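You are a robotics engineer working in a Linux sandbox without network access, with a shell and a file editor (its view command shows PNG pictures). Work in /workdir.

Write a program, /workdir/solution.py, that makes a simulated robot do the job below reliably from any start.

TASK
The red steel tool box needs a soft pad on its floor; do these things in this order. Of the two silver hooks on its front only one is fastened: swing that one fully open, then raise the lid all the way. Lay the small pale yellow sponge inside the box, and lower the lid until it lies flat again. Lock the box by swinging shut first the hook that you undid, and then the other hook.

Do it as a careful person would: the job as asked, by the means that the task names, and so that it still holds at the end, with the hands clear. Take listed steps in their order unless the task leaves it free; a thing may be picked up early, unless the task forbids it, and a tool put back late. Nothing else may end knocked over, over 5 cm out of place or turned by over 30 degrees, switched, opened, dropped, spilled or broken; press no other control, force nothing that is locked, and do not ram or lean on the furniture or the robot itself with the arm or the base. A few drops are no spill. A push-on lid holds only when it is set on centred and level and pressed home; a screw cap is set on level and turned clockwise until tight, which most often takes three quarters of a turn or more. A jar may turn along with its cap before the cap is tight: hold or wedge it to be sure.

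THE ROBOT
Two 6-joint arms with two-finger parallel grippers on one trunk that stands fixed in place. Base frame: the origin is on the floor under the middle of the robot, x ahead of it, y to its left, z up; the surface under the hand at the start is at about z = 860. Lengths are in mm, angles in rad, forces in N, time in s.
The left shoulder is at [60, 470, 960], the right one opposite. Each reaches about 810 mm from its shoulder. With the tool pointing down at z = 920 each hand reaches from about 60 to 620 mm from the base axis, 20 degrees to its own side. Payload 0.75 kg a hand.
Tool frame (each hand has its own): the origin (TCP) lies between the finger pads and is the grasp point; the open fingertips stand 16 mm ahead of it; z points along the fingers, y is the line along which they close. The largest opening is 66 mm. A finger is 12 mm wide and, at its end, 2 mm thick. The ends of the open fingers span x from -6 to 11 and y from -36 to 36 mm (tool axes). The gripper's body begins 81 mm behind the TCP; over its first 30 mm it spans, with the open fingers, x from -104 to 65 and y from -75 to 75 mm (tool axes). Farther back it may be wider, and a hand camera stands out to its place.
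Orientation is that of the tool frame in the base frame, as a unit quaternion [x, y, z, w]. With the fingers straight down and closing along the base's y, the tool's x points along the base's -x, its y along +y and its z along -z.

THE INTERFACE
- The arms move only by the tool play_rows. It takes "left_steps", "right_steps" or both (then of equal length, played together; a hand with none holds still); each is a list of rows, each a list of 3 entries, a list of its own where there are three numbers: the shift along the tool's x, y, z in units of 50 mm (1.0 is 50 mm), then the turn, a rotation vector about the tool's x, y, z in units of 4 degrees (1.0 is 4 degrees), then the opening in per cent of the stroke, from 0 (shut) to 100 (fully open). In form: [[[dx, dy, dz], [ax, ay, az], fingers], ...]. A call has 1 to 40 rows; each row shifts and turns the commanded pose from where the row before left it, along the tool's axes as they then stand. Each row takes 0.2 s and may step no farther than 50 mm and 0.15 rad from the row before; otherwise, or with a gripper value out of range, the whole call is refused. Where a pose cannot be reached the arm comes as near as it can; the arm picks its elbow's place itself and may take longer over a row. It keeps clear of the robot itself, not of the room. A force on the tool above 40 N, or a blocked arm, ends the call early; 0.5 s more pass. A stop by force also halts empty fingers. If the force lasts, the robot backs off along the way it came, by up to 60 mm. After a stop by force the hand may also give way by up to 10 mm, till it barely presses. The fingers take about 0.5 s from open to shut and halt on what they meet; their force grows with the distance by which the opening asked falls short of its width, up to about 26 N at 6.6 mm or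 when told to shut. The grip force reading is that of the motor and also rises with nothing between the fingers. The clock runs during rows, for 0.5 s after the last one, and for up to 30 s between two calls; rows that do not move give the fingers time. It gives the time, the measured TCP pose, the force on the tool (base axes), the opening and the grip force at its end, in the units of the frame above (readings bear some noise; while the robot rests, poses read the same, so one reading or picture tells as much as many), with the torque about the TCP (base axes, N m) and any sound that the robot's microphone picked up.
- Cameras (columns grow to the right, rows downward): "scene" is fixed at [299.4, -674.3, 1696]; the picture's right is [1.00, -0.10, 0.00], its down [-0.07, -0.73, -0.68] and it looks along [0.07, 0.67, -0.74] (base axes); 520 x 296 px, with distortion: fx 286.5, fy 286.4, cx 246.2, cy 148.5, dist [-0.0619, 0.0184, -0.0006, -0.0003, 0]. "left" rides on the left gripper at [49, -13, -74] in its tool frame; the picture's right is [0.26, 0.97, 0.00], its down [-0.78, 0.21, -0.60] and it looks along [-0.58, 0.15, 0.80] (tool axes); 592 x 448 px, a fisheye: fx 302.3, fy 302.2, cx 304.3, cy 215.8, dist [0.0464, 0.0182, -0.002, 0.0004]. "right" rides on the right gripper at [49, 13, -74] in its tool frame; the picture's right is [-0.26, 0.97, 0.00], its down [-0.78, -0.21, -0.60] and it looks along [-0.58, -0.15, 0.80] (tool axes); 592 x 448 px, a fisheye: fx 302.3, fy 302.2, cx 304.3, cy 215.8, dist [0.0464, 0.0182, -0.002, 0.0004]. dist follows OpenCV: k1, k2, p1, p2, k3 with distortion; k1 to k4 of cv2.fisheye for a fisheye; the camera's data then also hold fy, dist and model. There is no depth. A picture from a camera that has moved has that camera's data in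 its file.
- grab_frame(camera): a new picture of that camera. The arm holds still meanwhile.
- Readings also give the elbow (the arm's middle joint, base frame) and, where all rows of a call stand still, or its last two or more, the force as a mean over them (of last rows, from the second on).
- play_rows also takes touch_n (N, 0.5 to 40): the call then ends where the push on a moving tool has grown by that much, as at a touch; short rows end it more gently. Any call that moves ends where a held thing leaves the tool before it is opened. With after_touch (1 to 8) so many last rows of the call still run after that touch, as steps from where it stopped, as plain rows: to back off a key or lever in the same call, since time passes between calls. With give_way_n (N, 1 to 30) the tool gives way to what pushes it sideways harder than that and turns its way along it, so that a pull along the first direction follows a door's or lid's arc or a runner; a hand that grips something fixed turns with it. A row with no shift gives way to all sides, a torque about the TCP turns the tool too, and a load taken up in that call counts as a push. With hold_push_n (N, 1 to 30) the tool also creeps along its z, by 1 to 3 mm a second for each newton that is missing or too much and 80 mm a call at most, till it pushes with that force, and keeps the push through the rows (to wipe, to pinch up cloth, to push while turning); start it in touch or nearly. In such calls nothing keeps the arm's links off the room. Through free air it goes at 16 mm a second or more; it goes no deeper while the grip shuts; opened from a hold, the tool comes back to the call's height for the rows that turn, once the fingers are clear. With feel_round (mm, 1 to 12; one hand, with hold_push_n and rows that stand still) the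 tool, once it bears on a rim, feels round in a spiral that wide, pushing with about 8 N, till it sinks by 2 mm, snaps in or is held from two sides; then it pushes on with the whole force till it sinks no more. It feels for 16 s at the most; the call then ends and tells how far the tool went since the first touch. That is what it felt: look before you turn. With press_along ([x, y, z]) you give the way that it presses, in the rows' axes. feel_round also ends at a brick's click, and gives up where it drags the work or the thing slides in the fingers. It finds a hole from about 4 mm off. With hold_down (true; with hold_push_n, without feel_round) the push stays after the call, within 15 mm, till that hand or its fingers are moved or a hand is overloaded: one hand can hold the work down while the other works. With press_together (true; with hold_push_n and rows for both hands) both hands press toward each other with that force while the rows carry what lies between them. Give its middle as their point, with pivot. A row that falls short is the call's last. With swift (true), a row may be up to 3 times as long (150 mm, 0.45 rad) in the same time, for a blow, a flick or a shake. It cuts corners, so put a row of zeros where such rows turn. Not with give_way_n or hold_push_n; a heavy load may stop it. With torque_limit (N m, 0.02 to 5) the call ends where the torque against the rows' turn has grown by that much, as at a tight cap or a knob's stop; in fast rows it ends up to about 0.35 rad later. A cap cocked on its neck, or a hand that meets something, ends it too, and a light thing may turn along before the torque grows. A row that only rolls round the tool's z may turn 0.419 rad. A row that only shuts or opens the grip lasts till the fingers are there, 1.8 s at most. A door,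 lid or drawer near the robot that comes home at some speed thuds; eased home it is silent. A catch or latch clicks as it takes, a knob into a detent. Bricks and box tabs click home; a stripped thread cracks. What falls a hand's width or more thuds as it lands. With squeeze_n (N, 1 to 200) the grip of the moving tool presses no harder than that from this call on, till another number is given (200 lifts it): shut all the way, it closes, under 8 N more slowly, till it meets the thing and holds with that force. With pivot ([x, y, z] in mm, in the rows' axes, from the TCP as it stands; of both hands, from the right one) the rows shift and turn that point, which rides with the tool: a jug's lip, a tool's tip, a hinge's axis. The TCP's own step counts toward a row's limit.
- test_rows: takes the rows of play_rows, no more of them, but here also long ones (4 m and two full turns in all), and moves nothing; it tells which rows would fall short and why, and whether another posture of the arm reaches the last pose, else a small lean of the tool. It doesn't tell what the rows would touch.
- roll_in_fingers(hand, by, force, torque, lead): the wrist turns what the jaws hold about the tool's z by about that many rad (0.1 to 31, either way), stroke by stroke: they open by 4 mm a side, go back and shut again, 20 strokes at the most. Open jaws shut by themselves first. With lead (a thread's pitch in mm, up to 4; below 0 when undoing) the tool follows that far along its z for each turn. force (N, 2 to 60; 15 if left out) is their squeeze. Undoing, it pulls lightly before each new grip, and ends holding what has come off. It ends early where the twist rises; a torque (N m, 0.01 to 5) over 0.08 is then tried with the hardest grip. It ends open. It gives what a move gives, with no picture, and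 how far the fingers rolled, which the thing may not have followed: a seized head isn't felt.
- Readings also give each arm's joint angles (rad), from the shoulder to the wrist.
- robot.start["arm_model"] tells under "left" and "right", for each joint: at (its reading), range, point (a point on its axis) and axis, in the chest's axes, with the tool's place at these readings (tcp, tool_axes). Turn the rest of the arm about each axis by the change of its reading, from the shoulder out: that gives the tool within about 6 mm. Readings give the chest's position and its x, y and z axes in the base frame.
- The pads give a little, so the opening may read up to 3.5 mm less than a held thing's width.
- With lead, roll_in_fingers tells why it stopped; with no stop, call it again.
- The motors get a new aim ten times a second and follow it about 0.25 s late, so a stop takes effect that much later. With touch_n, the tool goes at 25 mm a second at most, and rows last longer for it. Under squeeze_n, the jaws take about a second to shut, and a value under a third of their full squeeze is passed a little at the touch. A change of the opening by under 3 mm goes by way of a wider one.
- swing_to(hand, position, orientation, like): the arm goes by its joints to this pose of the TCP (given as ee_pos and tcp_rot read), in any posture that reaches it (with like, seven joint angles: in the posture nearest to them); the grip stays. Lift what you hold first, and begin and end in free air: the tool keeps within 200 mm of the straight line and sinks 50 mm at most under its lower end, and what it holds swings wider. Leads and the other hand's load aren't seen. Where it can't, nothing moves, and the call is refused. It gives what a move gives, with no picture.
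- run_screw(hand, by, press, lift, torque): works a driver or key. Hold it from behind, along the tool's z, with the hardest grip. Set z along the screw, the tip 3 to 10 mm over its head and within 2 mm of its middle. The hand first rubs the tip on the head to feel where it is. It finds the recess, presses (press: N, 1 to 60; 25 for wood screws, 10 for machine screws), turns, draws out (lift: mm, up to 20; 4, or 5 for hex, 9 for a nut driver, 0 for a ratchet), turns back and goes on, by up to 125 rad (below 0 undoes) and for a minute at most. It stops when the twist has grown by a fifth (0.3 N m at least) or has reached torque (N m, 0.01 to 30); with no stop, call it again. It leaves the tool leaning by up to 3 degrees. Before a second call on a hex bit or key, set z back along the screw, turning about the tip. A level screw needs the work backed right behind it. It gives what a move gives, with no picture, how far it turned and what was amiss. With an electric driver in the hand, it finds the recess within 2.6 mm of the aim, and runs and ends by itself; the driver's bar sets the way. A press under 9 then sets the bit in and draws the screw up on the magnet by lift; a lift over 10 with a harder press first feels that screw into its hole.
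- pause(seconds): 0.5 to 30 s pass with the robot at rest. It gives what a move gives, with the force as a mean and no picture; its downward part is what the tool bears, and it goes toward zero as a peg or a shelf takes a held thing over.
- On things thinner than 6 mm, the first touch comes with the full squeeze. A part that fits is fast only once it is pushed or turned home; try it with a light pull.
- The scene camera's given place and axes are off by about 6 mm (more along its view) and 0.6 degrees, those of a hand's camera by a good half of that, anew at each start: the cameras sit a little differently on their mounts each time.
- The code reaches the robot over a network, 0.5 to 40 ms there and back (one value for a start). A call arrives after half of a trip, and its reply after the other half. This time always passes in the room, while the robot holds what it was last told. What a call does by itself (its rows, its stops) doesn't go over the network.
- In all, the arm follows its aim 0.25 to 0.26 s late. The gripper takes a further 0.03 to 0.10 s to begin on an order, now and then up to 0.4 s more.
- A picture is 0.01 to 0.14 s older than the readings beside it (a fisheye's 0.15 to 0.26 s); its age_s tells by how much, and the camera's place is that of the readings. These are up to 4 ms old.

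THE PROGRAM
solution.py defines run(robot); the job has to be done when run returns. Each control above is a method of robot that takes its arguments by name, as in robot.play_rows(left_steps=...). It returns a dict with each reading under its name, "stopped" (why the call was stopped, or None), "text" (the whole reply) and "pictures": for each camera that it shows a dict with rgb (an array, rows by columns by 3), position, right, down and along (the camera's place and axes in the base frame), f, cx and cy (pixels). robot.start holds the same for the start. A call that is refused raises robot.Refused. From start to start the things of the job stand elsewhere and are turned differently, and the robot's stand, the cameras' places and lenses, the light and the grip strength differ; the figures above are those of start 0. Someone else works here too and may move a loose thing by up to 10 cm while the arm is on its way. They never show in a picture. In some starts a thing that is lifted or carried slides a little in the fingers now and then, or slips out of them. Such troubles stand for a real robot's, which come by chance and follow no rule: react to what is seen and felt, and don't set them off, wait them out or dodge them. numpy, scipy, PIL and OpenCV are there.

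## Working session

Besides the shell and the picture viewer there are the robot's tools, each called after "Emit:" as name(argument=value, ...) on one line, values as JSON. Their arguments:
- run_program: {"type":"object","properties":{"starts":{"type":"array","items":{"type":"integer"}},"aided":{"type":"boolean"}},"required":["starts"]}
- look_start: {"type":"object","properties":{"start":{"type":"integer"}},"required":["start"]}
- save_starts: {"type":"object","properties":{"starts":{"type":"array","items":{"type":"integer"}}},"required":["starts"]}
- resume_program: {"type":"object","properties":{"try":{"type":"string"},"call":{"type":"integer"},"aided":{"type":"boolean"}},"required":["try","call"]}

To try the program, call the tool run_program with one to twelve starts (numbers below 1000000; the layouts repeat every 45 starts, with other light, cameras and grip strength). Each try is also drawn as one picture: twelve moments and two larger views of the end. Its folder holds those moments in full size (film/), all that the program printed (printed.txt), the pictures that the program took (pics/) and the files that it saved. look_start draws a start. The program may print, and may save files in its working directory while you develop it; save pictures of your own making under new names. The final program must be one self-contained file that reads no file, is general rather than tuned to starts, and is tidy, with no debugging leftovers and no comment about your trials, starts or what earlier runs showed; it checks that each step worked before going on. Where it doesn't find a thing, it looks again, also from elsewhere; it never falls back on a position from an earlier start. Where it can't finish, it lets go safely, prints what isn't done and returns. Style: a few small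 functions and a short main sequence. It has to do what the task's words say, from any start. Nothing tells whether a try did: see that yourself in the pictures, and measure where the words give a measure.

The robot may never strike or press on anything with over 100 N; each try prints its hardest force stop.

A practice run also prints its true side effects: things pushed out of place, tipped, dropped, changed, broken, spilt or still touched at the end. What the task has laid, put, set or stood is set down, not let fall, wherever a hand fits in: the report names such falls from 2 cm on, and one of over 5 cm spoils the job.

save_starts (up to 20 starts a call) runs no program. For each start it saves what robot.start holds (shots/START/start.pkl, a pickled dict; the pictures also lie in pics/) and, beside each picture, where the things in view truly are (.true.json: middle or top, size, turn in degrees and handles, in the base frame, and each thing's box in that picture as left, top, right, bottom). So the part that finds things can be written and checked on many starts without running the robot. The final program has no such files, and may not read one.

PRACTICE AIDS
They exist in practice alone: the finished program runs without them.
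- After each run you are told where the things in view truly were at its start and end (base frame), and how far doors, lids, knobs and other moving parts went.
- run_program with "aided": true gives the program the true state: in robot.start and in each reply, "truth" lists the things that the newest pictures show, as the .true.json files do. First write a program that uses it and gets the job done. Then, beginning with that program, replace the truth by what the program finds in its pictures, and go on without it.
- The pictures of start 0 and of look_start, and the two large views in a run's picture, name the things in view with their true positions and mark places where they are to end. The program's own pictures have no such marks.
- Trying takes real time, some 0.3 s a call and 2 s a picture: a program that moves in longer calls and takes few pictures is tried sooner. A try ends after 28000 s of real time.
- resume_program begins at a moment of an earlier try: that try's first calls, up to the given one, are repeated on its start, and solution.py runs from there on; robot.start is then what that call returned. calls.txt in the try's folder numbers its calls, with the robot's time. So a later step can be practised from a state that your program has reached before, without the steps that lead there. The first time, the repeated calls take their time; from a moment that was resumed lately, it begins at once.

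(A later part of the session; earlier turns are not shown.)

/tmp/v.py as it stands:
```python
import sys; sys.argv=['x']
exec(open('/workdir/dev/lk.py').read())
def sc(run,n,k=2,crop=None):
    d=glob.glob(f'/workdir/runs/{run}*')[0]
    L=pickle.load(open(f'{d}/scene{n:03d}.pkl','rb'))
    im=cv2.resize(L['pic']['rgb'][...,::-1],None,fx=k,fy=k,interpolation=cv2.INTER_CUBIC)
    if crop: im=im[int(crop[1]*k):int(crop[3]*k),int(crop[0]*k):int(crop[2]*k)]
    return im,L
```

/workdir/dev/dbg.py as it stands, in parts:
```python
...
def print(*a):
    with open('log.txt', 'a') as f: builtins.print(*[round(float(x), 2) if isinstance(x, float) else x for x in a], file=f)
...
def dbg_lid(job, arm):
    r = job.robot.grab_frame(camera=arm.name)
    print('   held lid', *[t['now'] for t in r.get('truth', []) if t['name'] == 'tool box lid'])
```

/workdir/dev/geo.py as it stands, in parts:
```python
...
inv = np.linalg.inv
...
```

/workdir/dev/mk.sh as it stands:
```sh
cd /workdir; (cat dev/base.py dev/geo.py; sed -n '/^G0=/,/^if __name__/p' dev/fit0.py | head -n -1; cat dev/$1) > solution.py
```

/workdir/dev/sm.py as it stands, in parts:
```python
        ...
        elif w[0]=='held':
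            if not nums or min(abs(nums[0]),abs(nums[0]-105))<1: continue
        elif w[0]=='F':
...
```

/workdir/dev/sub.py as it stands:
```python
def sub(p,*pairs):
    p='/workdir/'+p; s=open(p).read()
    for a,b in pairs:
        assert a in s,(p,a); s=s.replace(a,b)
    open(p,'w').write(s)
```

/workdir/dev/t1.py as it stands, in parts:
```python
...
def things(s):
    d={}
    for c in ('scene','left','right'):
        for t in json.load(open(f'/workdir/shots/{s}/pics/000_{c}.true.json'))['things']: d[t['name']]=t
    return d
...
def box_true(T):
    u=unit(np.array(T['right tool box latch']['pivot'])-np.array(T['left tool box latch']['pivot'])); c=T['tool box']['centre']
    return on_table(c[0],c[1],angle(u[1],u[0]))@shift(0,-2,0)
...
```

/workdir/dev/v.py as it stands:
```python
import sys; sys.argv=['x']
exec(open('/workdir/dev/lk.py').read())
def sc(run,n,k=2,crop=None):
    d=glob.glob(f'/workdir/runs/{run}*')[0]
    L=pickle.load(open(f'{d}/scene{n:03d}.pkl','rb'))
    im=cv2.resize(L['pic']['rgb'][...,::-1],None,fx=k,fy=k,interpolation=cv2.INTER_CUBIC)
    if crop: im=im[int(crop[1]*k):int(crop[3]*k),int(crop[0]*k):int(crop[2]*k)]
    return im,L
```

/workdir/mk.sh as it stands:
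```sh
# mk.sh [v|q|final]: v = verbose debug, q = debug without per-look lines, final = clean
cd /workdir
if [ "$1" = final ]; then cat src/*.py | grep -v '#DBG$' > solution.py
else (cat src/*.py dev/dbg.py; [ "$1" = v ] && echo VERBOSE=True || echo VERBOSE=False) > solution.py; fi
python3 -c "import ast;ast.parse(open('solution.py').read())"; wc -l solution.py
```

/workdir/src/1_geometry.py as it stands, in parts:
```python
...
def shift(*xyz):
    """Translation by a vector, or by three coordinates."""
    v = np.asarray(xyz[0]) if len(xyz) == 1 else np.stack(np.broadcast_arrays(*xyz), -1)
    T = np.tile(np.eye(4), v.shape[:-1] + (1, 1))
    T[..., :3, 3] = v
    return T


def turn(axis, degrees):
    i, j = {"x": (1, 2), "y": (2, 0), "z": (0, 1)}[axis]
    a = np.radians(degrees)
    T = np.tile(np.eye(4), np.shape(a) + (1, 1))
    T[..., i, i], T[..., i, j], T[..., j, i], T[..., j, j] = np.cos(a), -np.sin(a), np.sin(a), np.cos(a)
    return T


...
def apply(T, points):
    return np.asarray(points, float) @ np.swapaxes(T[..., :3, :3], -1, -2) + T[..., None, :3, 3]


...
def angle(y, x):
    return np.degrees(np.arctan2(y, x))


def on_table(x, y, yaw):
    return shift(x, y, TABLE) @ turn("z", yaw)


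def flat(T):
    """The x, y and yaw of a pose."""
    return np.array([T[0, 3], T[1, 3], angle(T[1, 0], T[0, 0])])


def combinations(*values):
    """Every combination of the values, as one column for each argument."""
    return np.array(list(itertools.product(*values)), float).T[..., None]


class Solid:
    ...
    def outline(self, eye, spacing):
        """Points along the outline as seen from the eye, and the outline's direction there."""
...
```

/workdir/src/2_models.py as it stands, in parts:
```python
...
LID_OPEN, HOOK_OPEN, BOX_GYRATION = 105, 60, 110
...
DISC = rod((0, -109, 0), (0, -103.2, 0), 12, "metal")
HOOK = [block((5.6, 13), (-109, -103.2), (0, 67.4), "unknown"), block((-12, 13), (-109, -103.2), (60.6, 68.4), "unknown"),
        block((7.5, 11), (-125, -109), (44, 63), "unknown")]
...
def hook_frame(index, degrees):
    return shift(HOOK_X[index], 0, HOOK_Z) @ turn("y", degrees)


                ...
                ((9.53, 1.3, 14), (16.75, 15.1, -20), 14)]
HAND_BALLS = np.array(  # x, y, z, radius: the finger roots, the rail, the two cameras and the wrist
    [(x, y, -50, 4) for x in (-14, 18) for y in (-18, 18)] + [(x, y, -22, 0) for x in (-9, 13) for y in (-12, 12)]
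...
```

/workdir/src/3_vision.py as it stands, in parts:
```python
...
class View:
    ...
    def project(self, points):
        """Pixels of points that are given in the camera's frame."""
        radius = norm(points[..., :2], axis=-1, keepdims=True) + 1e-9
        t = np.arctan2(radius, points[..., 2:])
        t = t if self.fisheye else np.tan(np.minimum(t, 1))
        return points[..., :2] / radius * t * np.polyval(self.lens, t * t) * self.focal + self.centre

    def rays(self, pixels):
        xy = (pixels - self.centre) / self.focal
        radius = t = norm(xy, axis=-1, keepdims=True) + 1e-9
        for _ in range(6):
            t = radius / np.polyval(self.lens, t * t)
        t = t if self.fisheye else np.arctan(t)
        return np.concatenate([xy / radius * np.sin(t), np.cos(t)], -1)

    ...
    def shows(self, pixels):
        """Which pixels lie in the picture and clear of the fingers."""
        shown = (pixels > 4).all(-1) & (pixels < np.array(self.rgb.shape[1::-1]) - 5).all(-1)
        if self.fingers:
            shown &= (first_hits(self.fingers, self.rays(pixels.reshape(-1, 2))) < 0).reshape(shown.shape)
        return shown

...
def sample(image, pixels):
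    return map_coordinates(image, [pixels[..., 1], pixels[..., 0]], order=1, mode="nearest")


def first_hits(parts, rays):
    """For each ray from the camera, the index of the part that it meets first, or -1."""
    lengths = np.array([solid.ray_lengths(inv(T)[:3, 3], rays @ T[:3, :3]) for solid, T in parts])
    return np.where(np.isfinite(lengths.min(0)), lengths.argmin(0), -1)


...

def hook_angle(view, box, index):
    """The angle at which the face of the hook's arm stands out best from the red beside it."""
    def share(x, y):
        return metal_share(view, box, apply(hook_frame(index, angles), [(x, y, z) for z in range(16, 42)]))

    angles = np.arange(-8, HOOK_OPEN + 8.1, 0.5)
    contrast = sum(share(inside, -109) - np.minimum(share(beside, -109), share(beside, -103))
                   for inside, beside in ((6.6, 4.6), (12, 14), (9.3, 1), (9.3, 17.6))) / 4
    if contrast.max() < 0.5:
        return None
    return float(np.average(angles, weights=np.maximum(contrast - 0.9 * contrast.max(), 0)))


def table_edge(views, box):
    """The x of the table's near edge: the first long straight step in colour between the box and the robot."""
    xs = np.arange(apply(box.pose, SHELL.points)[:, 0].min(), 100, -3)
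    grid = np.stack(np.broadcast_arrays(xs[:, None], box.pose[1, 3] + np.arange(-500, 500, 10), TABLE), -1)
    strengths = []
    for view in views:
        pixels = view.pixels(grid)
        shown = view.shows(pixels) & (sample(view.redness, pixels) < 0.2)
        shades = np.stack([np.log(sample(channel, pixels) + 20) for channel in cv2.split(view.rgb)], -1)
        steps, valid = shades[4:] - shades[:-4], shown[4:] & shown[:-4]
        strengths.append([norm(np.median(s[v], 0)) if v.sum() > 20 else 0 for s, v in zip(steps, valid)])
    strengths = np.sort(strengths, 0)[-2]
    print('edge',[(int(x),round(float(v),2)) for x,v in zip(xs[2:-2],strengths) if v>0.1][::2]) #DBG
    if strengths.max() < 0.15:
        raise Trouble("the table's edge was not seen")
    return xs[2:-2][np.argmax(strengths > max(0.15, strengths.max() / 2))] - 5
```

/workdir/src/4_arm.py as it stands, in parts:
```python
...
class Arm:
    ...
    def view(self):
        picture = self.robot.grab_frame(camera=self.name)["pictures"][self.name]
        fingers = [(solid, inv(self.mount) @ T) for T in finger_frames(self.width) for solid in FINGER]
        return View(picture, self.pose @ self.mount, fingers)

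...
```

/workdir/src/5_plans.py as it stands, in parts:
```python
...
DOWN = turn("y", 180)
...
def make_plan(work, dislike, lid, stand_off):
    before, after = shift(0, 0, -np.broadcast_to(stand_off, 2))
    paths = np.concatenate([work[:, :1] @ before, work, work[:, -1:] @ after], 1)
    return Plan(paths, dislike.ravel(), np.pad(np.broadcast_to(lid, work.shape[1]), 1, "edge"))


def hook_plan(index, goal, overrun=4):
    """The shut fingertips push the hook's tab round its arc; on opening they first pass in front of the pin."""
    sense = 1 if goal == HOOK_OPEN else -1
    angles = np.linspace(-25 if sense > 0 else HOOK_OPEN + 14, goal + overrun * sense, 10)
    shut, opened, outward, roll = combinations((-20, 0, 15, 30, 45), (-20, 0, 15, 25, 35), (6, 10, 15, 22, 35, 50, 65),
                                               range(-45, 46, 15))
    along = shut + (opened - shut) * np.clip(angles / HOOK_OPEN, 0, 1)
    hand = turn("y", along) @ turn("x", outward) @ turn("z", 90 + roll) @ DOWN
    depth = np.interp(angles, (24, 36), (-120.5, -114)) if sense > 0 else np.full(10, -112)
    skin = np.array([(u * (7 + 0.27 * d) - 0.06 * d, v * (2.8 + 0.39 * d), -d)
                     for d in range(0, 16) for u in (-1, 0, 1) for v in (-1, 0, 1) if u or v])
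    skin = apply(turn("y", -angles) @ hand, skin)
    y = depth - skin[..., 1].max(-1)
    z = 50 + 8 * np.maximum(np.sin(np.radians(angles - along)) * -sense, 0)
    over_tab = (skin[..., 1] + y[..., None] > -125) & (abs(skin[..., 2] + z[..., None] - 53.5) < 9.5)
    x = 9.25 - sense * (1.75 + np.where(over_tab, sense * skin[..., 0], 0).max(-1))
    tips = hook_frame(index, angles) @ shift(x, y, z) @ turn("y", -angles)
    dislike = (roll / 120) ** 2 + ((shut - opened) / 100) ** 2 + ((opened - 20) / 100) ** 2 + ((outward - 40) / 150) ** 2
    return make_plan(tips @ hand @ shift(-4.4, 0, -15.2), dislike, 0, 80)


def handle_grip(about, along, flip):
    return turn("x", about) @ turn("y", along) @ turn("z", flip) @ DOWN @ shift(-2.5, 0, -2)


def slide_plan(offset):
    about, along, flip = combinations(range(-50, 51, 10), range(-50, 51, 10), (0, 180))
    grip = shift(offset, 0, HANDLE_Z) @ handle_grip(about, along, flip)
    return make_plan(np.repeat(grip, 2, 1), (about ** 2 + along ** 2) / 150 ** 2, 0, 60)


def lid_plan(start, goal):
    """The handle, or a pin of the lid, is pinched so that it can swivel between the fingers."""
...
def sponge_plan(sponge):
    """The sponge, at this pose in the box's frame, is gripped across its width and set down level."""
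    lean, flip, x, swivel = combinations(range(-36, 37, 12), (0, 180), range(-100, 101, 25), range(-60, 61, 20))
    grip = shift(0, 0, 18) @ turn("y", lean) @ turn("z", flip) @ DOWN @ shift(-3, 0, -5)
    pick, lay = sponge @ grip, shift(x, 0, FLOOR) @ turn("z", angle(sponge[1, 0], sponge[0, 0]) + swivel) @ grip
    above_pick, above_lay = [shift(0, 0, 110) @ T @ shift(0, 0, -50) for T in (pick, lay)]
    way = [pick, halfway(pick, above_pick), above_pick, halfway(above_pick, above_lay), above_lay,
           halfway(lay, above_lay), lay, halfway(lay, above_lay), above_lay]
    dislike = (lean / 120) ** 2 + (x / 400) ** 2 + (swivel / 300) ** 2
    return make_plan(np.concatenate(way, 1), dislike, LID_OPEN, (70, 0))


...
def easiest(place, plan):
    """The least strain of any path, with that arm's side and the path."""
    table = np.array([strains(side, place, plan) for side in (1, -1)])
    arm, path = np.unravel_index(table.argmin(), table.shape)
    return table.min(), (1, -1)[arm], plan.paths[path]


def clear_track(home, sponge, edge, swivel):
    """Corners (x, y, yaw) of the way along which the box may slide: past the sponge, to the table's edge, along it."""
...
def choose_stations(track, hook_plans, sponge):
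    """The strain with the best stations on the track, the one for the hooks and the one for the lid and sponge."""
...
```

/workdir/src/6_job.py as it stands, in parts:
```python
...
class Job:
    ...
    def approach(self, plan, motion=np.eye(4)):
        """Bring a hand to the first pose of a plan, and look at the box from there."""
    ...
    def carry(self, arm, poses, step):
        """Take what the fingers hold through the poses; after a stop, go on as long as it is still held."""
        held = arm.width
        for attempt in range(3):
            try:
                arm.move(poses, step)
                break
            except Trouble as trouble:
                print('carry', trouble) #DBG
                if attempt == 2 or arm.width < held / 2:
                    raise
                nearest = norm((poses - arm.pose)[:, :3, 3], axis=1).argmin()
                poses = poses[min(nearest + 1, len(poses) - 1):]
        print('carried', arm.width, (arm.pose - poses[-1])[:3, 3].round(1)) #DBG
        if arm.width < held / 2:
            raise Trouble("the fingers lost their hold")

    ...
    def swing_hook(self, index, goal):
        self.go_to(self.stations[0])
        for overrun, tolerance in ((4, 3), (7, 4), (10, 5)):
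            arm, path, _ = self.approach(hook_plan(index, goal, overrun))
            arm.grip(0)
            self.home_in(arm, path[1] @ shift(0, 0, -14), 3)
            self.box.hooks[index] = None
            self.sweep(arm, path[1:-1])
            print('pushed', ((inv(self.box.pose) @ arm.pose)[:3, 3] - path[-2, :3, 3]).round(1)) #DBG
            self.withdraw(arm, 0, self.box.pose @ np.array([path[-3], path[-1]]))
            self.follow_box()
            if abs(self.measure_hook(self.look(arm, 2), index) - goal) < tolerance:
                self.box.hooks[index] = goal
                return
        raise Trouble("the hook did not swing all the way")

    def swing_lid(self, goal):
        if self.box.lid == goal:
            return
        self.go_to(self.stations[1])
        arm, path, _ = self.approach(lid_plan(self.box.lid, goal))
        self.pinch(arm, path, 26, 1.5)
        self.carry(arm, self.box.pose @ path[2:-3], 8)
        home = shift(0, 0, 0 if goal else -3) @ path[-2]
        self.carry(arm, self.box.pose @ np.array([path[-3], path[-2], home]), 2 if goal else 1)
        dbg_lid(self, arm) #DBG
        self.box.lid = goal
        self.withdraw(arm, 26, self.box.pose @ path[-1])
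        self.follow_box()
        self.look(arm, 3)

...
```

```bash
cd /workdir; python3 - <<'E'
exec(open('dev/sub.py').read())
s=open('src/3_vision.py').read()
old=s[s.index("def hook_angle("):s.index("def table_edge(")]
sub('src/3_vision.py',(old,'''def hook_angle(view, box, index):
    """The angle at which the hook's outline stands out best from the red around it, or None."""
    def contrast(degrees):
        T = inv(view.camera) @ box.pose @ hook_frame(index, degrees)
        points, directions = map(np.concatenate, zip(*[solid.outline(inv(T)[:3, 3], 2) for solid in HOOK]))
        points = apply(T, points)
        pixels, normals = view.project(points), view.normals(points, directions @ T[:3, :3].T)
        inner, outer = pixels - 1.5 * normals, pixels + 1.5 * normals
        free = first_hits([(solid, T) for solid in (DISC, *HOOK)], view.rays(outer)) < 0
        shown = free & view.shows(inner) & view.shows(outer)
        drops = np.clip(2 - 2 * sample(red, inner) / sample(red, outer), -1, 1)
        return drops[shown].sum() / max(shown.sum(), 0.6 * free.sum())

    red = np.maximum(view.rgb[..., 0] - view.rgb[..., 1], 0) + 10
    angles = np.arange(-6, HOOK_OPEN + 7)
    contrasts = np.array([contrast(degrees) for degrees in angles])
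    if contrasts.max() < 0.3:
        return None
    return np.average(angles, weights=np.maximum(contrasts - 0.85 * contrasts.max(), 0))


'''))
s=open('src/5_plans.py').read()
old=s[s.index("def hook_plan("):s.index("def handle_grip(")]
sub('src/5_plans.py',(old,'''def hook_plan(index, goal, attempt=0):
    """The shut fingertips push the hook's tab round its arc; on opening they first pass in front of the pin."""
    if goal == HOOK_OPEN:
        sense, angles = 1, np.linspace(-25, goal + 4 + 2 * attempt, 10)
        depth = np.interp(angles, (24, 36), (-120.3 + attempt, -114))
    else:
        sense, angles, depth = -1, np.linspace(HOOK_OPEN + 14, goal - 7 - 3 * attempt, 10), -112
    shut, opened, outward, roll = combinations(
        (-20, 0, 15, 30, 45), (-20, 0, 15, 25, 35), (6, 10, 15, 22, 35, 50, 65), range(-45, 46, 15))
    along = shut + (opened - shut) * np.clip(angles / HOOK_OPEN, 0, 1)
    hand = turn("y", along) @ turn("x", outward) @ turn("z", 90 + roll) @ DOWN
    skin = apply(turn("y", -angles) @ hand, FINGERTIP_SKIN)
    z = 50 + 5 * np.maximum(sense * np.sin(np.radians(along - angles)), 0)
    heights = skin[..., 2] + z[..., None]
    y = depth - np.where(heights < 66, skin[..., 1], -99).max(-1)
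    at_tab = (skin[..., 1] + y[..., None] > -125) & (abs(heights - 53.5) < 9.5)
    x = 9.25 - sense * (1.75 + np.where(at_tab, sense * skin[..., 0], 0).max(-1))
    tips = hook_frame(index, angles) @ shift(x, y, z) @ turn("y", -angles)
    dislike = (roll / 120) ** 2 + ((shut - opened) / 100) ** 2 + ((opened - 20) / 100) ** 2 + ((outward - 40) / 150) ** 2
    return make_plan(tips @ hand @ shift(-4.4, 0, -15.2), dislike, 0, 80)


'''),("(about ** 2 + along ** 2) / 150 ** 2, 0, 60)","(about ** 2 + along ** 2) / 150 ** 2, 0, (110, 60))"))
sub('src/2_models.py',("HAND_BALLS = np.array(",'''FINGERTIP_SKIN = np.array(  # of the shut fingers, from the middle of their end, with a margin
    [(u * (7 + 0.27 * d) - 0.06 * d, v * (2.8 + 0.39 * d), -d)
     for d in range(22) for u in (-1, 0, 1) for v in (-1, 0, 1) if u or v])
HAND_BALLS = np.array('''))
sub('src/6_job.py',('''        for overrun, tolerance in ((4, 3), (7, 4), (10, 5)):
            arm, path, _ = self.approach(hook_plan(index, goal, overrun))''','''        for attempt in range(3):
            arm, path, _ = self.approach(hook_plan(index, goal, attempt))'''),("- goal) < tolerance:","- goal) < 2 + attempt:"),
 ("        home = shift(0, 0, 0 if goal","        dbg_lid(self, arm) #DBG\n        home = shift(0, 0, 0 if goal"))
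sub('dev/sm.py',("if not nums or min(abs(nums[0]),abs(nums[0]-105))<1: continue","if not nums or min(abs(nums[0]),abs(nums[0]-105))<1 or nums[0]>80: continue"))
E
bash mk.sh v; cat > dev/pl.py <<'E'
exec(open('/workdir/dev/v.py').read())
from multiprocessing import Pool
def work(s):
    T=things(s); box=box_true(T); sp=T['waxing sponge']; sponge=on_table(*sp['centre'][:2],sp.get('turn',sp.get('yaw',0)) or 0)
    edge=sp['centre'][0]-145-12; options=[]
    hp=[hook_plan(i,g) for i in (0,1) for g in (0,60)]
    for sw in (0,12,24):
        tr=clear_track(flat(box),sponge,edge,sw); options.append((*choose_stations(tr,hp,sponge),sw))
        if options[-1][0]<.8: break
    o=min(options); return f'{s}:{o[0]:.2f}({o[1]:g},{o[2]:g},{o[3]})'
if __name__=='__main__':
    print(things(0)['waxing sponge'])
    with Pool(2) as p: print(*p.map(work,[int(a) for a in sys.argv0[1:]] or range(45)))
E
sed -i '1i import sys; sys.argv0=list(sys.argv)' dev/pl.py; time OMP_NUM_THREADS=1 OPENBLAS_NUM_THREADS=1 python3 dev/pl.py
```

```text
1152 solution.py
{'name': 'waxing sponge', 'centre': [350.0, -370.0, 874.0], 'corners': [[377.0, -398.0, 877.0], [366.0, -334.0, 877.0], [322.0, -342.0, 877.0], [334.0, -406.0, 877.0]], 'top_z': 888.0, 'box': [169, 134, 220, 178]}
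Still running in the background as job /tmp/bash_jobs.1000/e83e34ac3c11 (pid 4911).
```

```bash
cat /tmp/bash_jobs.1000/e83e34ac3c11/stdout | tail -1; cat /tmp/bash_jobs.1000/e83e34ac3c11/stderr
```

```text
0:0.07(1.75,1.75,0) 1:0.32(2.625,2.125,0) 2:1.25(2.125,2.125,0) 3:1.36(2,2,0) 4:1.15(2,2,0) 5:1.04(2.125,2.125,0) 6:2.33(2.125,2.125,0) 7:0.47(2.625,2.125,0) 8:0.95(2,2,0) 9:2.39(3,2.125,0) 10:1.33(2.75,2.125,0) 11:0.71(3,2.125,12) 12:0.08(2.125,2.125,0) 13:1.75(2,2,12) 14:1.08(2,2,0) 15:1.09(2.875,2.125,0) 16:0.33(2.625,2.125,0) 17:1.31(3,2.25,0) 18:0.23(2,2,0) 19:0.11(2.125,2.125,0) 20:0.03(2.125,2.125,0) 21:1.20(2,2,0) 22:1.05(3,2.125,12) 23:2.33(2.375,2,0) 24:0.53(3,2,0) 25:3.07(2.125,2.125,0) 26:0.29(2.875,2.125,0) 27:0.04(2.125,2.125,0) 28:1.18(2.125,2.125,0) 29:3.12(2.125,2.125,0) 30:0.95(2.875,2,0) 31:0.77(2,2,0) 32:1.28(2,2,0) 33:0.92(2,2,0) 34:1.92(3,2,12) 35:0.33(2,2,0) 36:0.42(2.875,2.125,0) 37:0.90(2.125,2.125,0) 38:1.11(2.125,2.125,0) 39:5.58(0,0,0) 40:2.36(2.125,2.125,0) 41:0.85(2.875,2.125,0) 42:2.26(2.125,2.125,0) 43:1.82(2.625,2.375,0) 44:1.00(2.125,2.125,0)

real	10m12.050s
user	16m5.129s
sys	0m33.761s
```

```bash
cd /workdir; cat > /tmp/w.py <<'E'
exec(open('/workdir/dev/v.py').read())
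import time
ys=[]
for s in range(45):
    c=np.array(things(s)['waxing sponge']['corners']); d=c[1]-c[0]; d2=c[2]-c[1]; d=d if norm(d)>norm(d2) else d2
    ys.append((*things(s)['waxing sponge']['centre'][:2],round(angle(d[1],d[0])%180)))
ys=np.array(ys); print(ys.min(0),ys.max(0), sorted(set(ys[:,1])))
for box,sp in (((285,270,-91),(345,-65)),((300,125,-86),(345,-365)),((390,10,94),(435,-365)),((390,10,84),(520,-300))):
    B=on_table(*box); t=time.time()
    print(box,sp,[round(float(easiest(B,sponge_plan(inv(B)@on_table(*sp,yaw)))[0]),1) for yaw in range(0,180,20)],round(time.time()-t,1))
for name,f in (('hook',lambda:hook_plan(0,60)),('lid',lambda:lid_plan(0,105)),('sponge',lambda:sponge_plan(inv(B)@on_table(*sp,100)))):
    t=time.time(); p=f(); t1=time.time(); easiest(B,p); print(name,p.paths.shape,t1-t,time.time()-t1)
E
OMP_NUM_THREADS=1 python3 /tmp/w.py
```

```text
[ 350. -370.  100.] [450. -70. 101.] [np.float64(-370.0), np.float64(-320.0), np.float64(-270.0), np.float64(-220.0), np.float64(-170.0), np.float64(-120.0), np.float64(-70.0)]
(285, 270, -91) (345, -65) [19.9, 18.4, 18.7, 19.3, 1.5, 1.0, 0.8, 0.6, 5.5] 0.4
(300, 125, -86) (345, -365) [1.1, 0.7, 0.6, 0.4, 0.4, 0.4, 0.4, 0.4, 0.4] 0.3
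(390, 10, 94) (435, -365) [2.0, 1.8, 0.4, 0.3, 0.2, 0.2, 0.2, 0.5, 0.9] 0.5
(390, 10, 84) (520, -300) [0.3, 0.1, 0.1, 0.1, 0.1, 0.4, 1.0, 1.3, 0.7] 0.5
hook (1225, 12, 4, 4) 0.21417498588562012 0.02001047134399414
lid (138, 17, 4, 4) 0.0026721954345703125 0.022504329681396484
sponge (882, 11, 4, 4) 0.0028297901153564453 0.061446189880371094
```

```bash
cd /workdir; sed -i 's/range(-100, 101, 25), range(-60, 61, 20))/range(-100, 101, 25), range(-100, 101, 20))/' src/5_plans.py; sed -i "s/sp.get('turn',sp.get('yaw',0)) or 0/100/" dev/pl.py; bash mk.sh v
```

```text
1152 solution.py
```

Emit:
run_program(starts=[10,24,41,3,29], aided=true)

```text
start 10: the program ran to its end; ended at 600 s after 253 calls; force stops 0; side effects: none; picture: runs/018_start10/film.png
truly, at the start (base frame, mm): left tool box latch middle [612.0, -71.0, 974.0], turned to 0.0 degrees (shut 0.0, open 60.0); tool box lid middle [522.0, 58.0, 1017.0], turned to -0.0 degrees (shut 0.0, open 105.0); waxing sponge middle [400.0, -220.0, 874.0]; tool box middle [520.0, 58.0, 922.0], turned 82.0 degrees; right tool box latch middle [649.0, 189.0, 955.0], turned to 60.0 degrees (shut 0.0, open 60.0); drill direction switch middle [559.0, -479.0, 1024.0], slid to 5.0 (shut -5.0, open 5.0); cordless drill middle [564.0, -479.0, 998.0], turned 82.0 degrees; drill trigger middle [567.0, -457.0, 1015.0], slid to -0.0 (shut 0.0, open 8.0); drill chuck middle [578.0, -381.0, 1058.0], turned to 0.0 degrees (shut 0.0, open 360.0); drill battery middle [564.0, -474.0, 884.0], turned 82.0 degrees; drill battery release latch middle [572.0, -418.0, 886.0], turned to -0.0 degrees (shut 0.0, open 14.0); wooden vee block middle [565.0, 480.0, 876.0], turned -86.0 degrees; steel bench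 block middle [580.0, 620.0, 870.0], turned -97.0 degrees; ball-peen hammer middle [582.0, -748.0, 873.0], turned 86.0 degrees
truly, at the end (base frame, mm): left tool box latch middle [610.0, -77.0, 974.0], turned to 0.1 degrees (shut 0.0, open 60.0); tool box lid middle [519.0, 51.0, 1017.0], turned to -0.0 degrees (shut 0.0, open 105.0); tool box middle [517.0, 51.0, 922.0], turned 82.0 degrees; right tool box latch middle [642.0, 161.0, 974.0], turned to 0.0 degrees (shut 0.0, open 60.0); drill chuck middle [578.0, -381.0, 1058.0], turned to 0.0 degrees (shut 0.0, open 360.0)
truly, parts that move: left tool box latch turns from 0 (shut) to 60 (open) degrees: 0 at the start, 0 to 60 on the way, 0.1 at the end; tool box lid turns from 0 (shut) to 105 (open) degrees: -0 at the start, -0 to 105 on the way, -0 at the end; right tool box latch turns from 0 (shut) to 60 (open) degrees: 60 at the start, -0 to 60 on the way, 0 at the end; drill direction switch slides from -5 (shut) to 5 (open) mm: 5 at the start, 5 to 5 on the way, 5 at the end; drill trigger slides from 0 (shut) to 8 (open) mm: -0 at the start, -0 to -0 on the way, -0 at the end; drill chuck turns from 0 (shut) to 360 (open) degrees: 0 at the start, 0 to 0 on the way, 0 at the end; drill battery release latch turns from 0 (shut) to 14 (open) degrees: -0 at the start, -0 to -0 on the way, -0 at the end; broom head bristles turns from 0 (shut) to 28 (open) degrees: 0.1 at the start, 0.1 to 0.1 on the way, 0.1 at the end

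start 24: the program ran to its end; ended at 591 s after 244 calls; force stops 0; side effects: none; picture: runs/018_start24/film.png
truly, at the start (base frame, mm): left tool box latch middle [653.0, -164.0, 974.0], turned to 0.0 degrees (shut 0.0, open 60.0); tool box lid middle [540.0, -54.0, 1017.0], turned to -0.0 degrees (shut 0.0, open 105.0); waxing sponge middle [400.0, -320.0, 874.0]; tool box middle [538.0, -54.0, 922.0], turned 93.0 degrees; right tool box latch middle [641.0, 98.0, 955.0], turned to 60.0 degrees (shut 0.0, open 60.0); drill chuck middle [578.0, -481.0, 1058.0], turned to 0.0 degrees (shut 0.0, open 360.0); drill direction switch middle [559.0, -579.0, 1024.0], slid to 5.0 (shut -5.0, open 5.0); drill trigger middle [567.0, -557.0, 1015.0], slid to -0.0 (shut 0.0, open 8.0); cordless drill middle [564.0, -579.0, 998.0], turned 82.0 degrees; drill battery release latch middle [572.0, -518.0, 886.0], turned to -0.0 degrees (shut 0.0, open 14.0); drill battery middle [564.0, -574.0, 884.0], turned 82.0 degrees; wooden vee block middle [565.0, 380.0, 876.0], turned -86.0 degrees; steel bench block middle [580.0, 520.0, 870.0], turned -97.0 degrees
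truly, at the end (base frame, mm): left tool box latch middle [643.0, -160.0, 974.0], turned to 0.1 degrees (shut 0.0, open 60.0); tool box lid middle [532.0, -48.0, 1017.0], turned to -0.0 degrees (shut 0.0, open 105.0); tool box middle [530.0, -48.0, 922.0], turned 92.0 degrees; right tool box latch middle [636.0, 80.0, 974.0], turned to 0.1 degrees (shut 0.0, open 60.0); drill chuck middle [578.0, -481.0, 1058.0], turned to 0.0 degrees (shut 0.0, open 360.0)
truly, parts that move: left tool box latch turns from 0 (shut) to 60 (open) degrees: 0 at the start, 0 to 60 on the way, 0.1 at the end; tool box lid turns from 0 (shut) to 105 (open) degrees: -0 at the start, -0 to 105 on the way, -0 at the end; right tool box latch turns from 0 (shut) to 60 (open) degrees: 60 at the start, -0 to 60 on the way, 0.1 at the end; drill chuck turns from 0 (shut) to 360 (open) degrees: 0 at the start, 0 to 0 on the way, 0 at the end; drill direction switch slides from -5 (shut) to 5 (open) mm: 5 at the start, 5 to 5 on the way, 5 at the end; drill trigger slides from 0 (shut) to 8 (open) mm: -0 at the start, -0 to -0 on the way, -0 at the end; drill battery release latch turns from 0 (shut) to 14 (open) degrees: -0 at the start, -0 to -0 on the way, -0 at the end; broom head bristles turns from 0 (shut) to 28 (open) degrees: 0.1 at the start, 0.1 to 0.1 on the way, 0.1 at the end

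start 41: the program ran to its end; ended at 530 s after 221 calls; force stops 0; side effects: none; picture: runs/018_start41/film.png
truly, at the start (base frame, mm): left tool box latch middle [631.0, -127.0, 974.0], turned to 0.0 degrees (shut 0.0, open 60.0); tool box lid middle [526.0, -10.0, 1017.0], turned to -0.0 degrees (shut 0.0, open 105.0); waxing sponge middle [400.0, -320.0, 874.0]; tool box middle [524.0, -10.0, 922.0], turned 89.0 degrees; right tool box latch middle [637.0, 136.0, 955.0], turned to 60.0 degrees (shut 0.0, open 60.0); drill chuck middle [578.0, -481.0, 1058.0], turned to 0.0 degrees (shut 0.0, open 360.0); drill direction switch middle [559.0, -579.0, 1024.0], slid to 5.0 (shut -5.0, open 5.0); drill trigger middle [567.0, -557.0, 1015.0], slid to -0.0 (shut 0.0, open 8.0); cordless drill middle [564.0, -579.0, 998.0], turned 82.0 degrees; drill battery release latch middle [572.0, -518.0, 886.0], turned to -0.0 degrees (shut 0.0, open 14.0); drill battery middle [564.0, -574.0, 884.0], turned 82.0 degrees; wooden vee block middle [565.0, 380.0, 876.0], turned -86.0 degrees; steel bench block middle [580.0, 520.0, 870.0], turned -97.0 degrees
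truly, at the end (base frame, mm): left tool box latch middle [626.0, -122.0, 974.0], turned to 0.1 degrees (shut 0.0, open 60.0); tool box lid middle [522.0, -4.0, 1017.0], turned to -0.0 degrees (shut 0.0, open 105.0); tool box middle [520.0, -4.0, 922.0], turned 88.0 degrees; right tool box latch middle [633.0, 118.0, 974.0], turned to 0.0 degrees (shut 0.0, open 60.0); drill chuck middle [578.0, -481.0, 1058.0], turned to 0.0 degrees (shut 0.0, open 360.0)
truly, parts that move: left tool box latch turns from 0 (shut) to 60 (open) degrees: 0 at the start, 0 to 60 on the way, 0.1 at the end; tool box lid turns from 0 (shut) to 105 (open) degrees: -0 at the start, -0 to 105 on the way, -0 at the end; right tool box latch turns from 0 (shut) to 60 (open) degrees: 60 at the start, -0 to 60 on the way, 0 at the end; drill chuck turns from 0 (shut) to 360 (open) degrees: 0 at the start, 0 to 0 on the way, 0 at the end; drill direction switch slides from -5 (shut) to 5 (open) mm: 5 at the start, 5 to 5 on the way, 5 at the end; drill trigger slides from 0 (shut) to 8 (open) mm: -0 at the start, -0 to -0 on the way, -0 at the end; drill battery release latch turns from 0 (shut) to 14 (open) degrees: -0 at the start, -0 to -0 on the way, -0 at the end; broom head bristles turns from 0 (shut) to 28 (open) degrees: 0.1 at the start, 0.1 to 0.1 on the way, 0.1 at the end

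start 3: the program ran to its end; ended at 415 s after 162 calls; force stops 2, the hardest at 40 N; side effects: none; picture: runs/018_start3/film.png
truly, at the start (base frame, mm): left tool box latch middle [366.0, 172.0, 974.0], turned to 0.0 degrees (shut 0.0, open 60.0); tool box lid middle [502.0, 93.0, 1017.0], turned to -0.0 degrees (shut 0.0, open 105.0); waxing sponge middle [400.0, -220.0, 874.0]; tool box middle [504.0, 94.0, 922.0], turned -73.0 degrees; right tool box latch middle [441.0, -80.0, 955.0], turned to 60.0 degrees (shut 0.0, open 60.0); drill direction switch middle [559.0, -479.0, 1024.0], slid to 5.0 (shut -5.0, open 5.0); cordless drill middle [564.0, -479.0, 998.0], turned 82.0 degrees; drill trigger middle [567.0, -457.0, 1015.0], slid to -0.0 (shut 0.0, open 8.0); drill chuck middle [578.0, -381.0, 1058.0], turned to 0.0 degrees (shut 0.0, open 360.0); drill battery middle [564.0, -474.0, 884.0], turned 82.0 degrees; drill battery release latch middle [572.0, -418.0, 886.0], turned to -0.0 degrees (shut 0.0, open 14.0); wooden vee block middle [565.0, 480.0, 876.0], turned -86.0 degrees; steel bench block middle [580.0, 620.0, 870.0], turned -97.0 degrees; ball-peen hammer middle [582.0, -748.0, 873.0], turned 86.0 degrees
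truly, at the end (base frame, mm): left tool box latch middle [362.0, 165.0, 974.0], turned to 0.1 degrees (shut 0.0, open 60.0); tool box lid middle [499.0, 88.0, 1017.0], turned to -0.0 degrees (shut 0.0, open 105.0); tool box middle [501.0, 89.0, 922.0], turned -72.0 degrees; right tool box latch middle [435.0, -63.0, 974.0], turned to 0.0 degrees (shut 0.0, open 60.0); drill chuck middle [578.0, -381.0, 1058.0], turned to 0.0 degrees (shut 0.0, open 360.0)
truly, parts that move: left tool box latch turns from 0 (shut) to 60 (open) degrees: 0 at the start, 0 to 60 on the way, 0.1 at the end; tool box lid turns from 0 (shut) to 105 (open) degrees: -0 at the start, -0 to 105 on the way, -0 at the end; right tool box latch turns from 0 (shut) to 60 (open) degrees: 60 at the start, -0 to 60 on the way, 0 at the end; drill direction switch slides from -5 (shut) to 5 (open) mm: 5 at the start, 5 to 5 on the way, 5 at the end; drill trigger slides from 0 (shut) to 8 (open) mm: -0 at the start, -0 to -0 on the way, -0 at the end; drill chuck turns from 0 (shut) to 360 (open) degrees: 0 at the start, 0 to 0 on the way, 0 at the end; drill battery release latch turns from 0 (shut) to 14 (open) degrees: -0 at the start, -0 to -0 on the way, -0 at the end

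start 29: the program ran to its end; ended at 466 s after 186 calls; force stops 0; side effects: none; picture: runs/018_start29/film.png
truly, at the start (base frame, mm): left tool box latch middle [399.0, 236.0, 974.0], turned to 0.0 degrees (shut 0.0, open 60.0); tool box lid middle [519.0, 134.0, 1017.0], turned to -0.0 degrees (shut 0.0, open 105.0); waxing sponge middle [400.0, -120.0, 874.0]; tool box middle [521.0, 134.0, 922.0], turned -84.0 degrees; right tool box latch middle [429.0, -25.0, 955.0], turned to 60.0 degrees (shut 0.0, open 60.0); drill direction switch middle [559.0, -379.0, 1024.0], slid to 5.0 (shut -5.0, open 5.0); cordless drill middle [564.0, -379.0, 998.0], turned 82.0 degrees; drill trigger middle [567.0, -357.0, 1015.0], slid to -0.0 (shut 0.0, open 8.0); drill chuck middle [578.0, -281.0, 1058.0], turned to 0.0 degrees (shut 0.0, open 360.0); drill battery middle [564.0, -374.0, 884.0], turned 82.0 degrees; ball-peen hammer middle [582.0, -648.0, 873.0], turned 86.0 degrees
truly, at the end (base frame, mm): left tool box latch middle [404.0, 242.0, 974.0], turned to 0.1 degrees (shut 0.0, open 60.0); tool box lid middle [523.0, 139.0, 1017.0], turned to -0.0 degrees (shut 0.0, open 105.0); tool box middle [525.0, 140.0, 922.0], turned -84.0 degrees; right tool box latch middle [431.0, 3.0, 974.0], turned to 0.0 degrees (shut 0.0, open 60.0); drill direction switch middle [559.0, -379.0, 1024.0], slid to 5.0 (shut -5.0, open 5.0); drill chuck middle [578.0, -281.0, 1058.0], turned to 0.0 degrees (shut 0.0, open 360.0)
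truly, parts that move: left tool box latch turns from 0 (shut) to 60 (open) degrees: 0 at the start, 0 to 60 on the way, 0.1 at the end; tool box lid turns from 0 (shut) to 105 (open) degrees: -0 at the start, -0 to 105 on the way, -0 at the end; right tool box latch turns from 0 (shut) to 60 (open) degrees: 60 at the start, -0 to 60 on the way, 0 at the end; drill direction switch slides from -5 (shut) to 5 (open) mm: 5 at the start, 5 to 5 on the way, 5 at the end; drill trigger slides from 0 (shut) to 8 (open) mm: -0 at the start, -0 to -0 on the way, -0 at the end; drill chuck turns from 0 (shut) to 360 (open) degrees: 0 at the start, 0 to 0 on the way, 0 at the end
```

```bash
cd /workdir; cp -r src bak/src_018; python3 dev/sm.py 018 | cut -c1-140; grep -h "laid\|Done\|Not done" runs/018*/log.txt | tr '\n' ' '
```

```text
## 018_start10
   findboxandspon track [0.65, 3.0, 2.0]
   lowerlid held lid 15.9
   shuthookthatwa sweep -2.3 2.5 -1.8 -1.6 -0.4 1.2 1.4 0.0 -0.6 -4.0
   shutotherhook plan 1 0.86 534.0 [-
   drawhandsback Done.
## 018_start24
   findboxandspon track [0.31, 3.0, 2.125]
   lowerlid held lid 16.1
   putboxback scene25 312/337 [ 9.   7.7 -1.1] [-20.4   6.6]
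   putboxback scene27 302/342 [6.  8.  0.2] [-20.4   5.7]
   drawhandsback Done.
## 018_start29
   findboxandspon track [1.26, 2.0, 2.0]
   laysponginbox plan -1 1.4 589.0 [-
   laysponginbox sponge 0.74 [array([ 390., -115.,  107.])]
   lowerlid held lid 14.5
   shutotherhook look23 r 40/73 [ 0.2  3.6 -0.4] [ 0.1 -0.2  0.2] left=0.0 lid=-0.0 right=60.0
   putboxback pinch 7.6 [-2.1  2.  -4.7]
   drawhandsback Done.
## 018_start3
   findboxandspon track [0.72, 2.0, 2.0]
   laysponginbox plan -1 0.84 566.0 [
   laysponginbox sponge 0.68 [array([ 401., -205.,  108.])]
   lowerlid pinch 11.0 [ 1.3  0.7 -4.5]
   lowerlid held lid 16.0
   lowerlid STOP 246.7 stopped in row 27 (left hand): the force on the tool passed its limit at 40 N (the readings are from after the stop);
   lowerlid carry the left arm was stopped: stopped in row 27 (left hand): the force on the tool passed its limit at 40 N (the readings are 
   lowerlid STOP 255.9 stopped in row 39 (left hand): the force on the tool passed its limit at 40 N (the readings are from after the stop);
   lowerlid carry the left arm was stopped: stopped in row 39 (left hand): the force on the tool passed its limit at 40 N (the readings are 
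   lowerlid F 264.3 [-16.7, 2.8, 34.3]
   lowerlid carried 9.8 [ 9.5  2.7 27.4]
   lowerlid held lid 6.7
   lowerlid F 270.2 [-17.2, 4.2, 33.4]
   lowerlid stuck 9.9
   lowerlid stuck 9.9
   lowerlid sound 278.1 ['heard: thud']
   drawhandsback Done.
## 018_start41
   findboxandspon track [0.78, 2.875, 2.125]
   openfastehook look3 r 0/0 [-0.  0.  0.] [-0. -0.  0.] left=0.0 lid=-0.0 right=60.0
   openfastehook plan 1 0.8 553.0 [-0
   openfastehook plan 1 0.8 553.0 [-0
   lowerlid held lid 16.5
   shuthookthatwa plan 1 0.73 563.0 [-
   shutotherhook plan 1 0.75 544.0 [-
   drawhandsback Done.
laid 3550 Done. laid 3850 Done. laid 4250 Done. laid 4100 Done. laid 3700 Done. 
```

```bash
cd /workdir; ls; wc -l src/*; cat mk.sh
```

```text
bak
dev
mk.sh
pics
runs
sheet.py
shots
solution.py
src
start0
tab.py
tab2.py
  132 src/1_geometry.py
   70 src/2_models.py
  265 src/3_vision.py
  160 src/4_arm.py
  144 src/5_plans.py
  331 src/6_job.py
 1102 total
# mk.sh [v|q|final]: v = verbose debug, q = debug without per-look lines, final = clean
cd /workdir
if [ "$1" = final ]; then cat src/*.py | grep -v '#DBG$' > solution.py
else (cat src/*.py dev/dbg.py; [ "$1" = v ] && echo VERBOSE=True || echo VERBOSE=False) > solution.py; fi
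python3 -c "import ast;ast.parse(open('solution.py').read())"; wc -l solution.py
```

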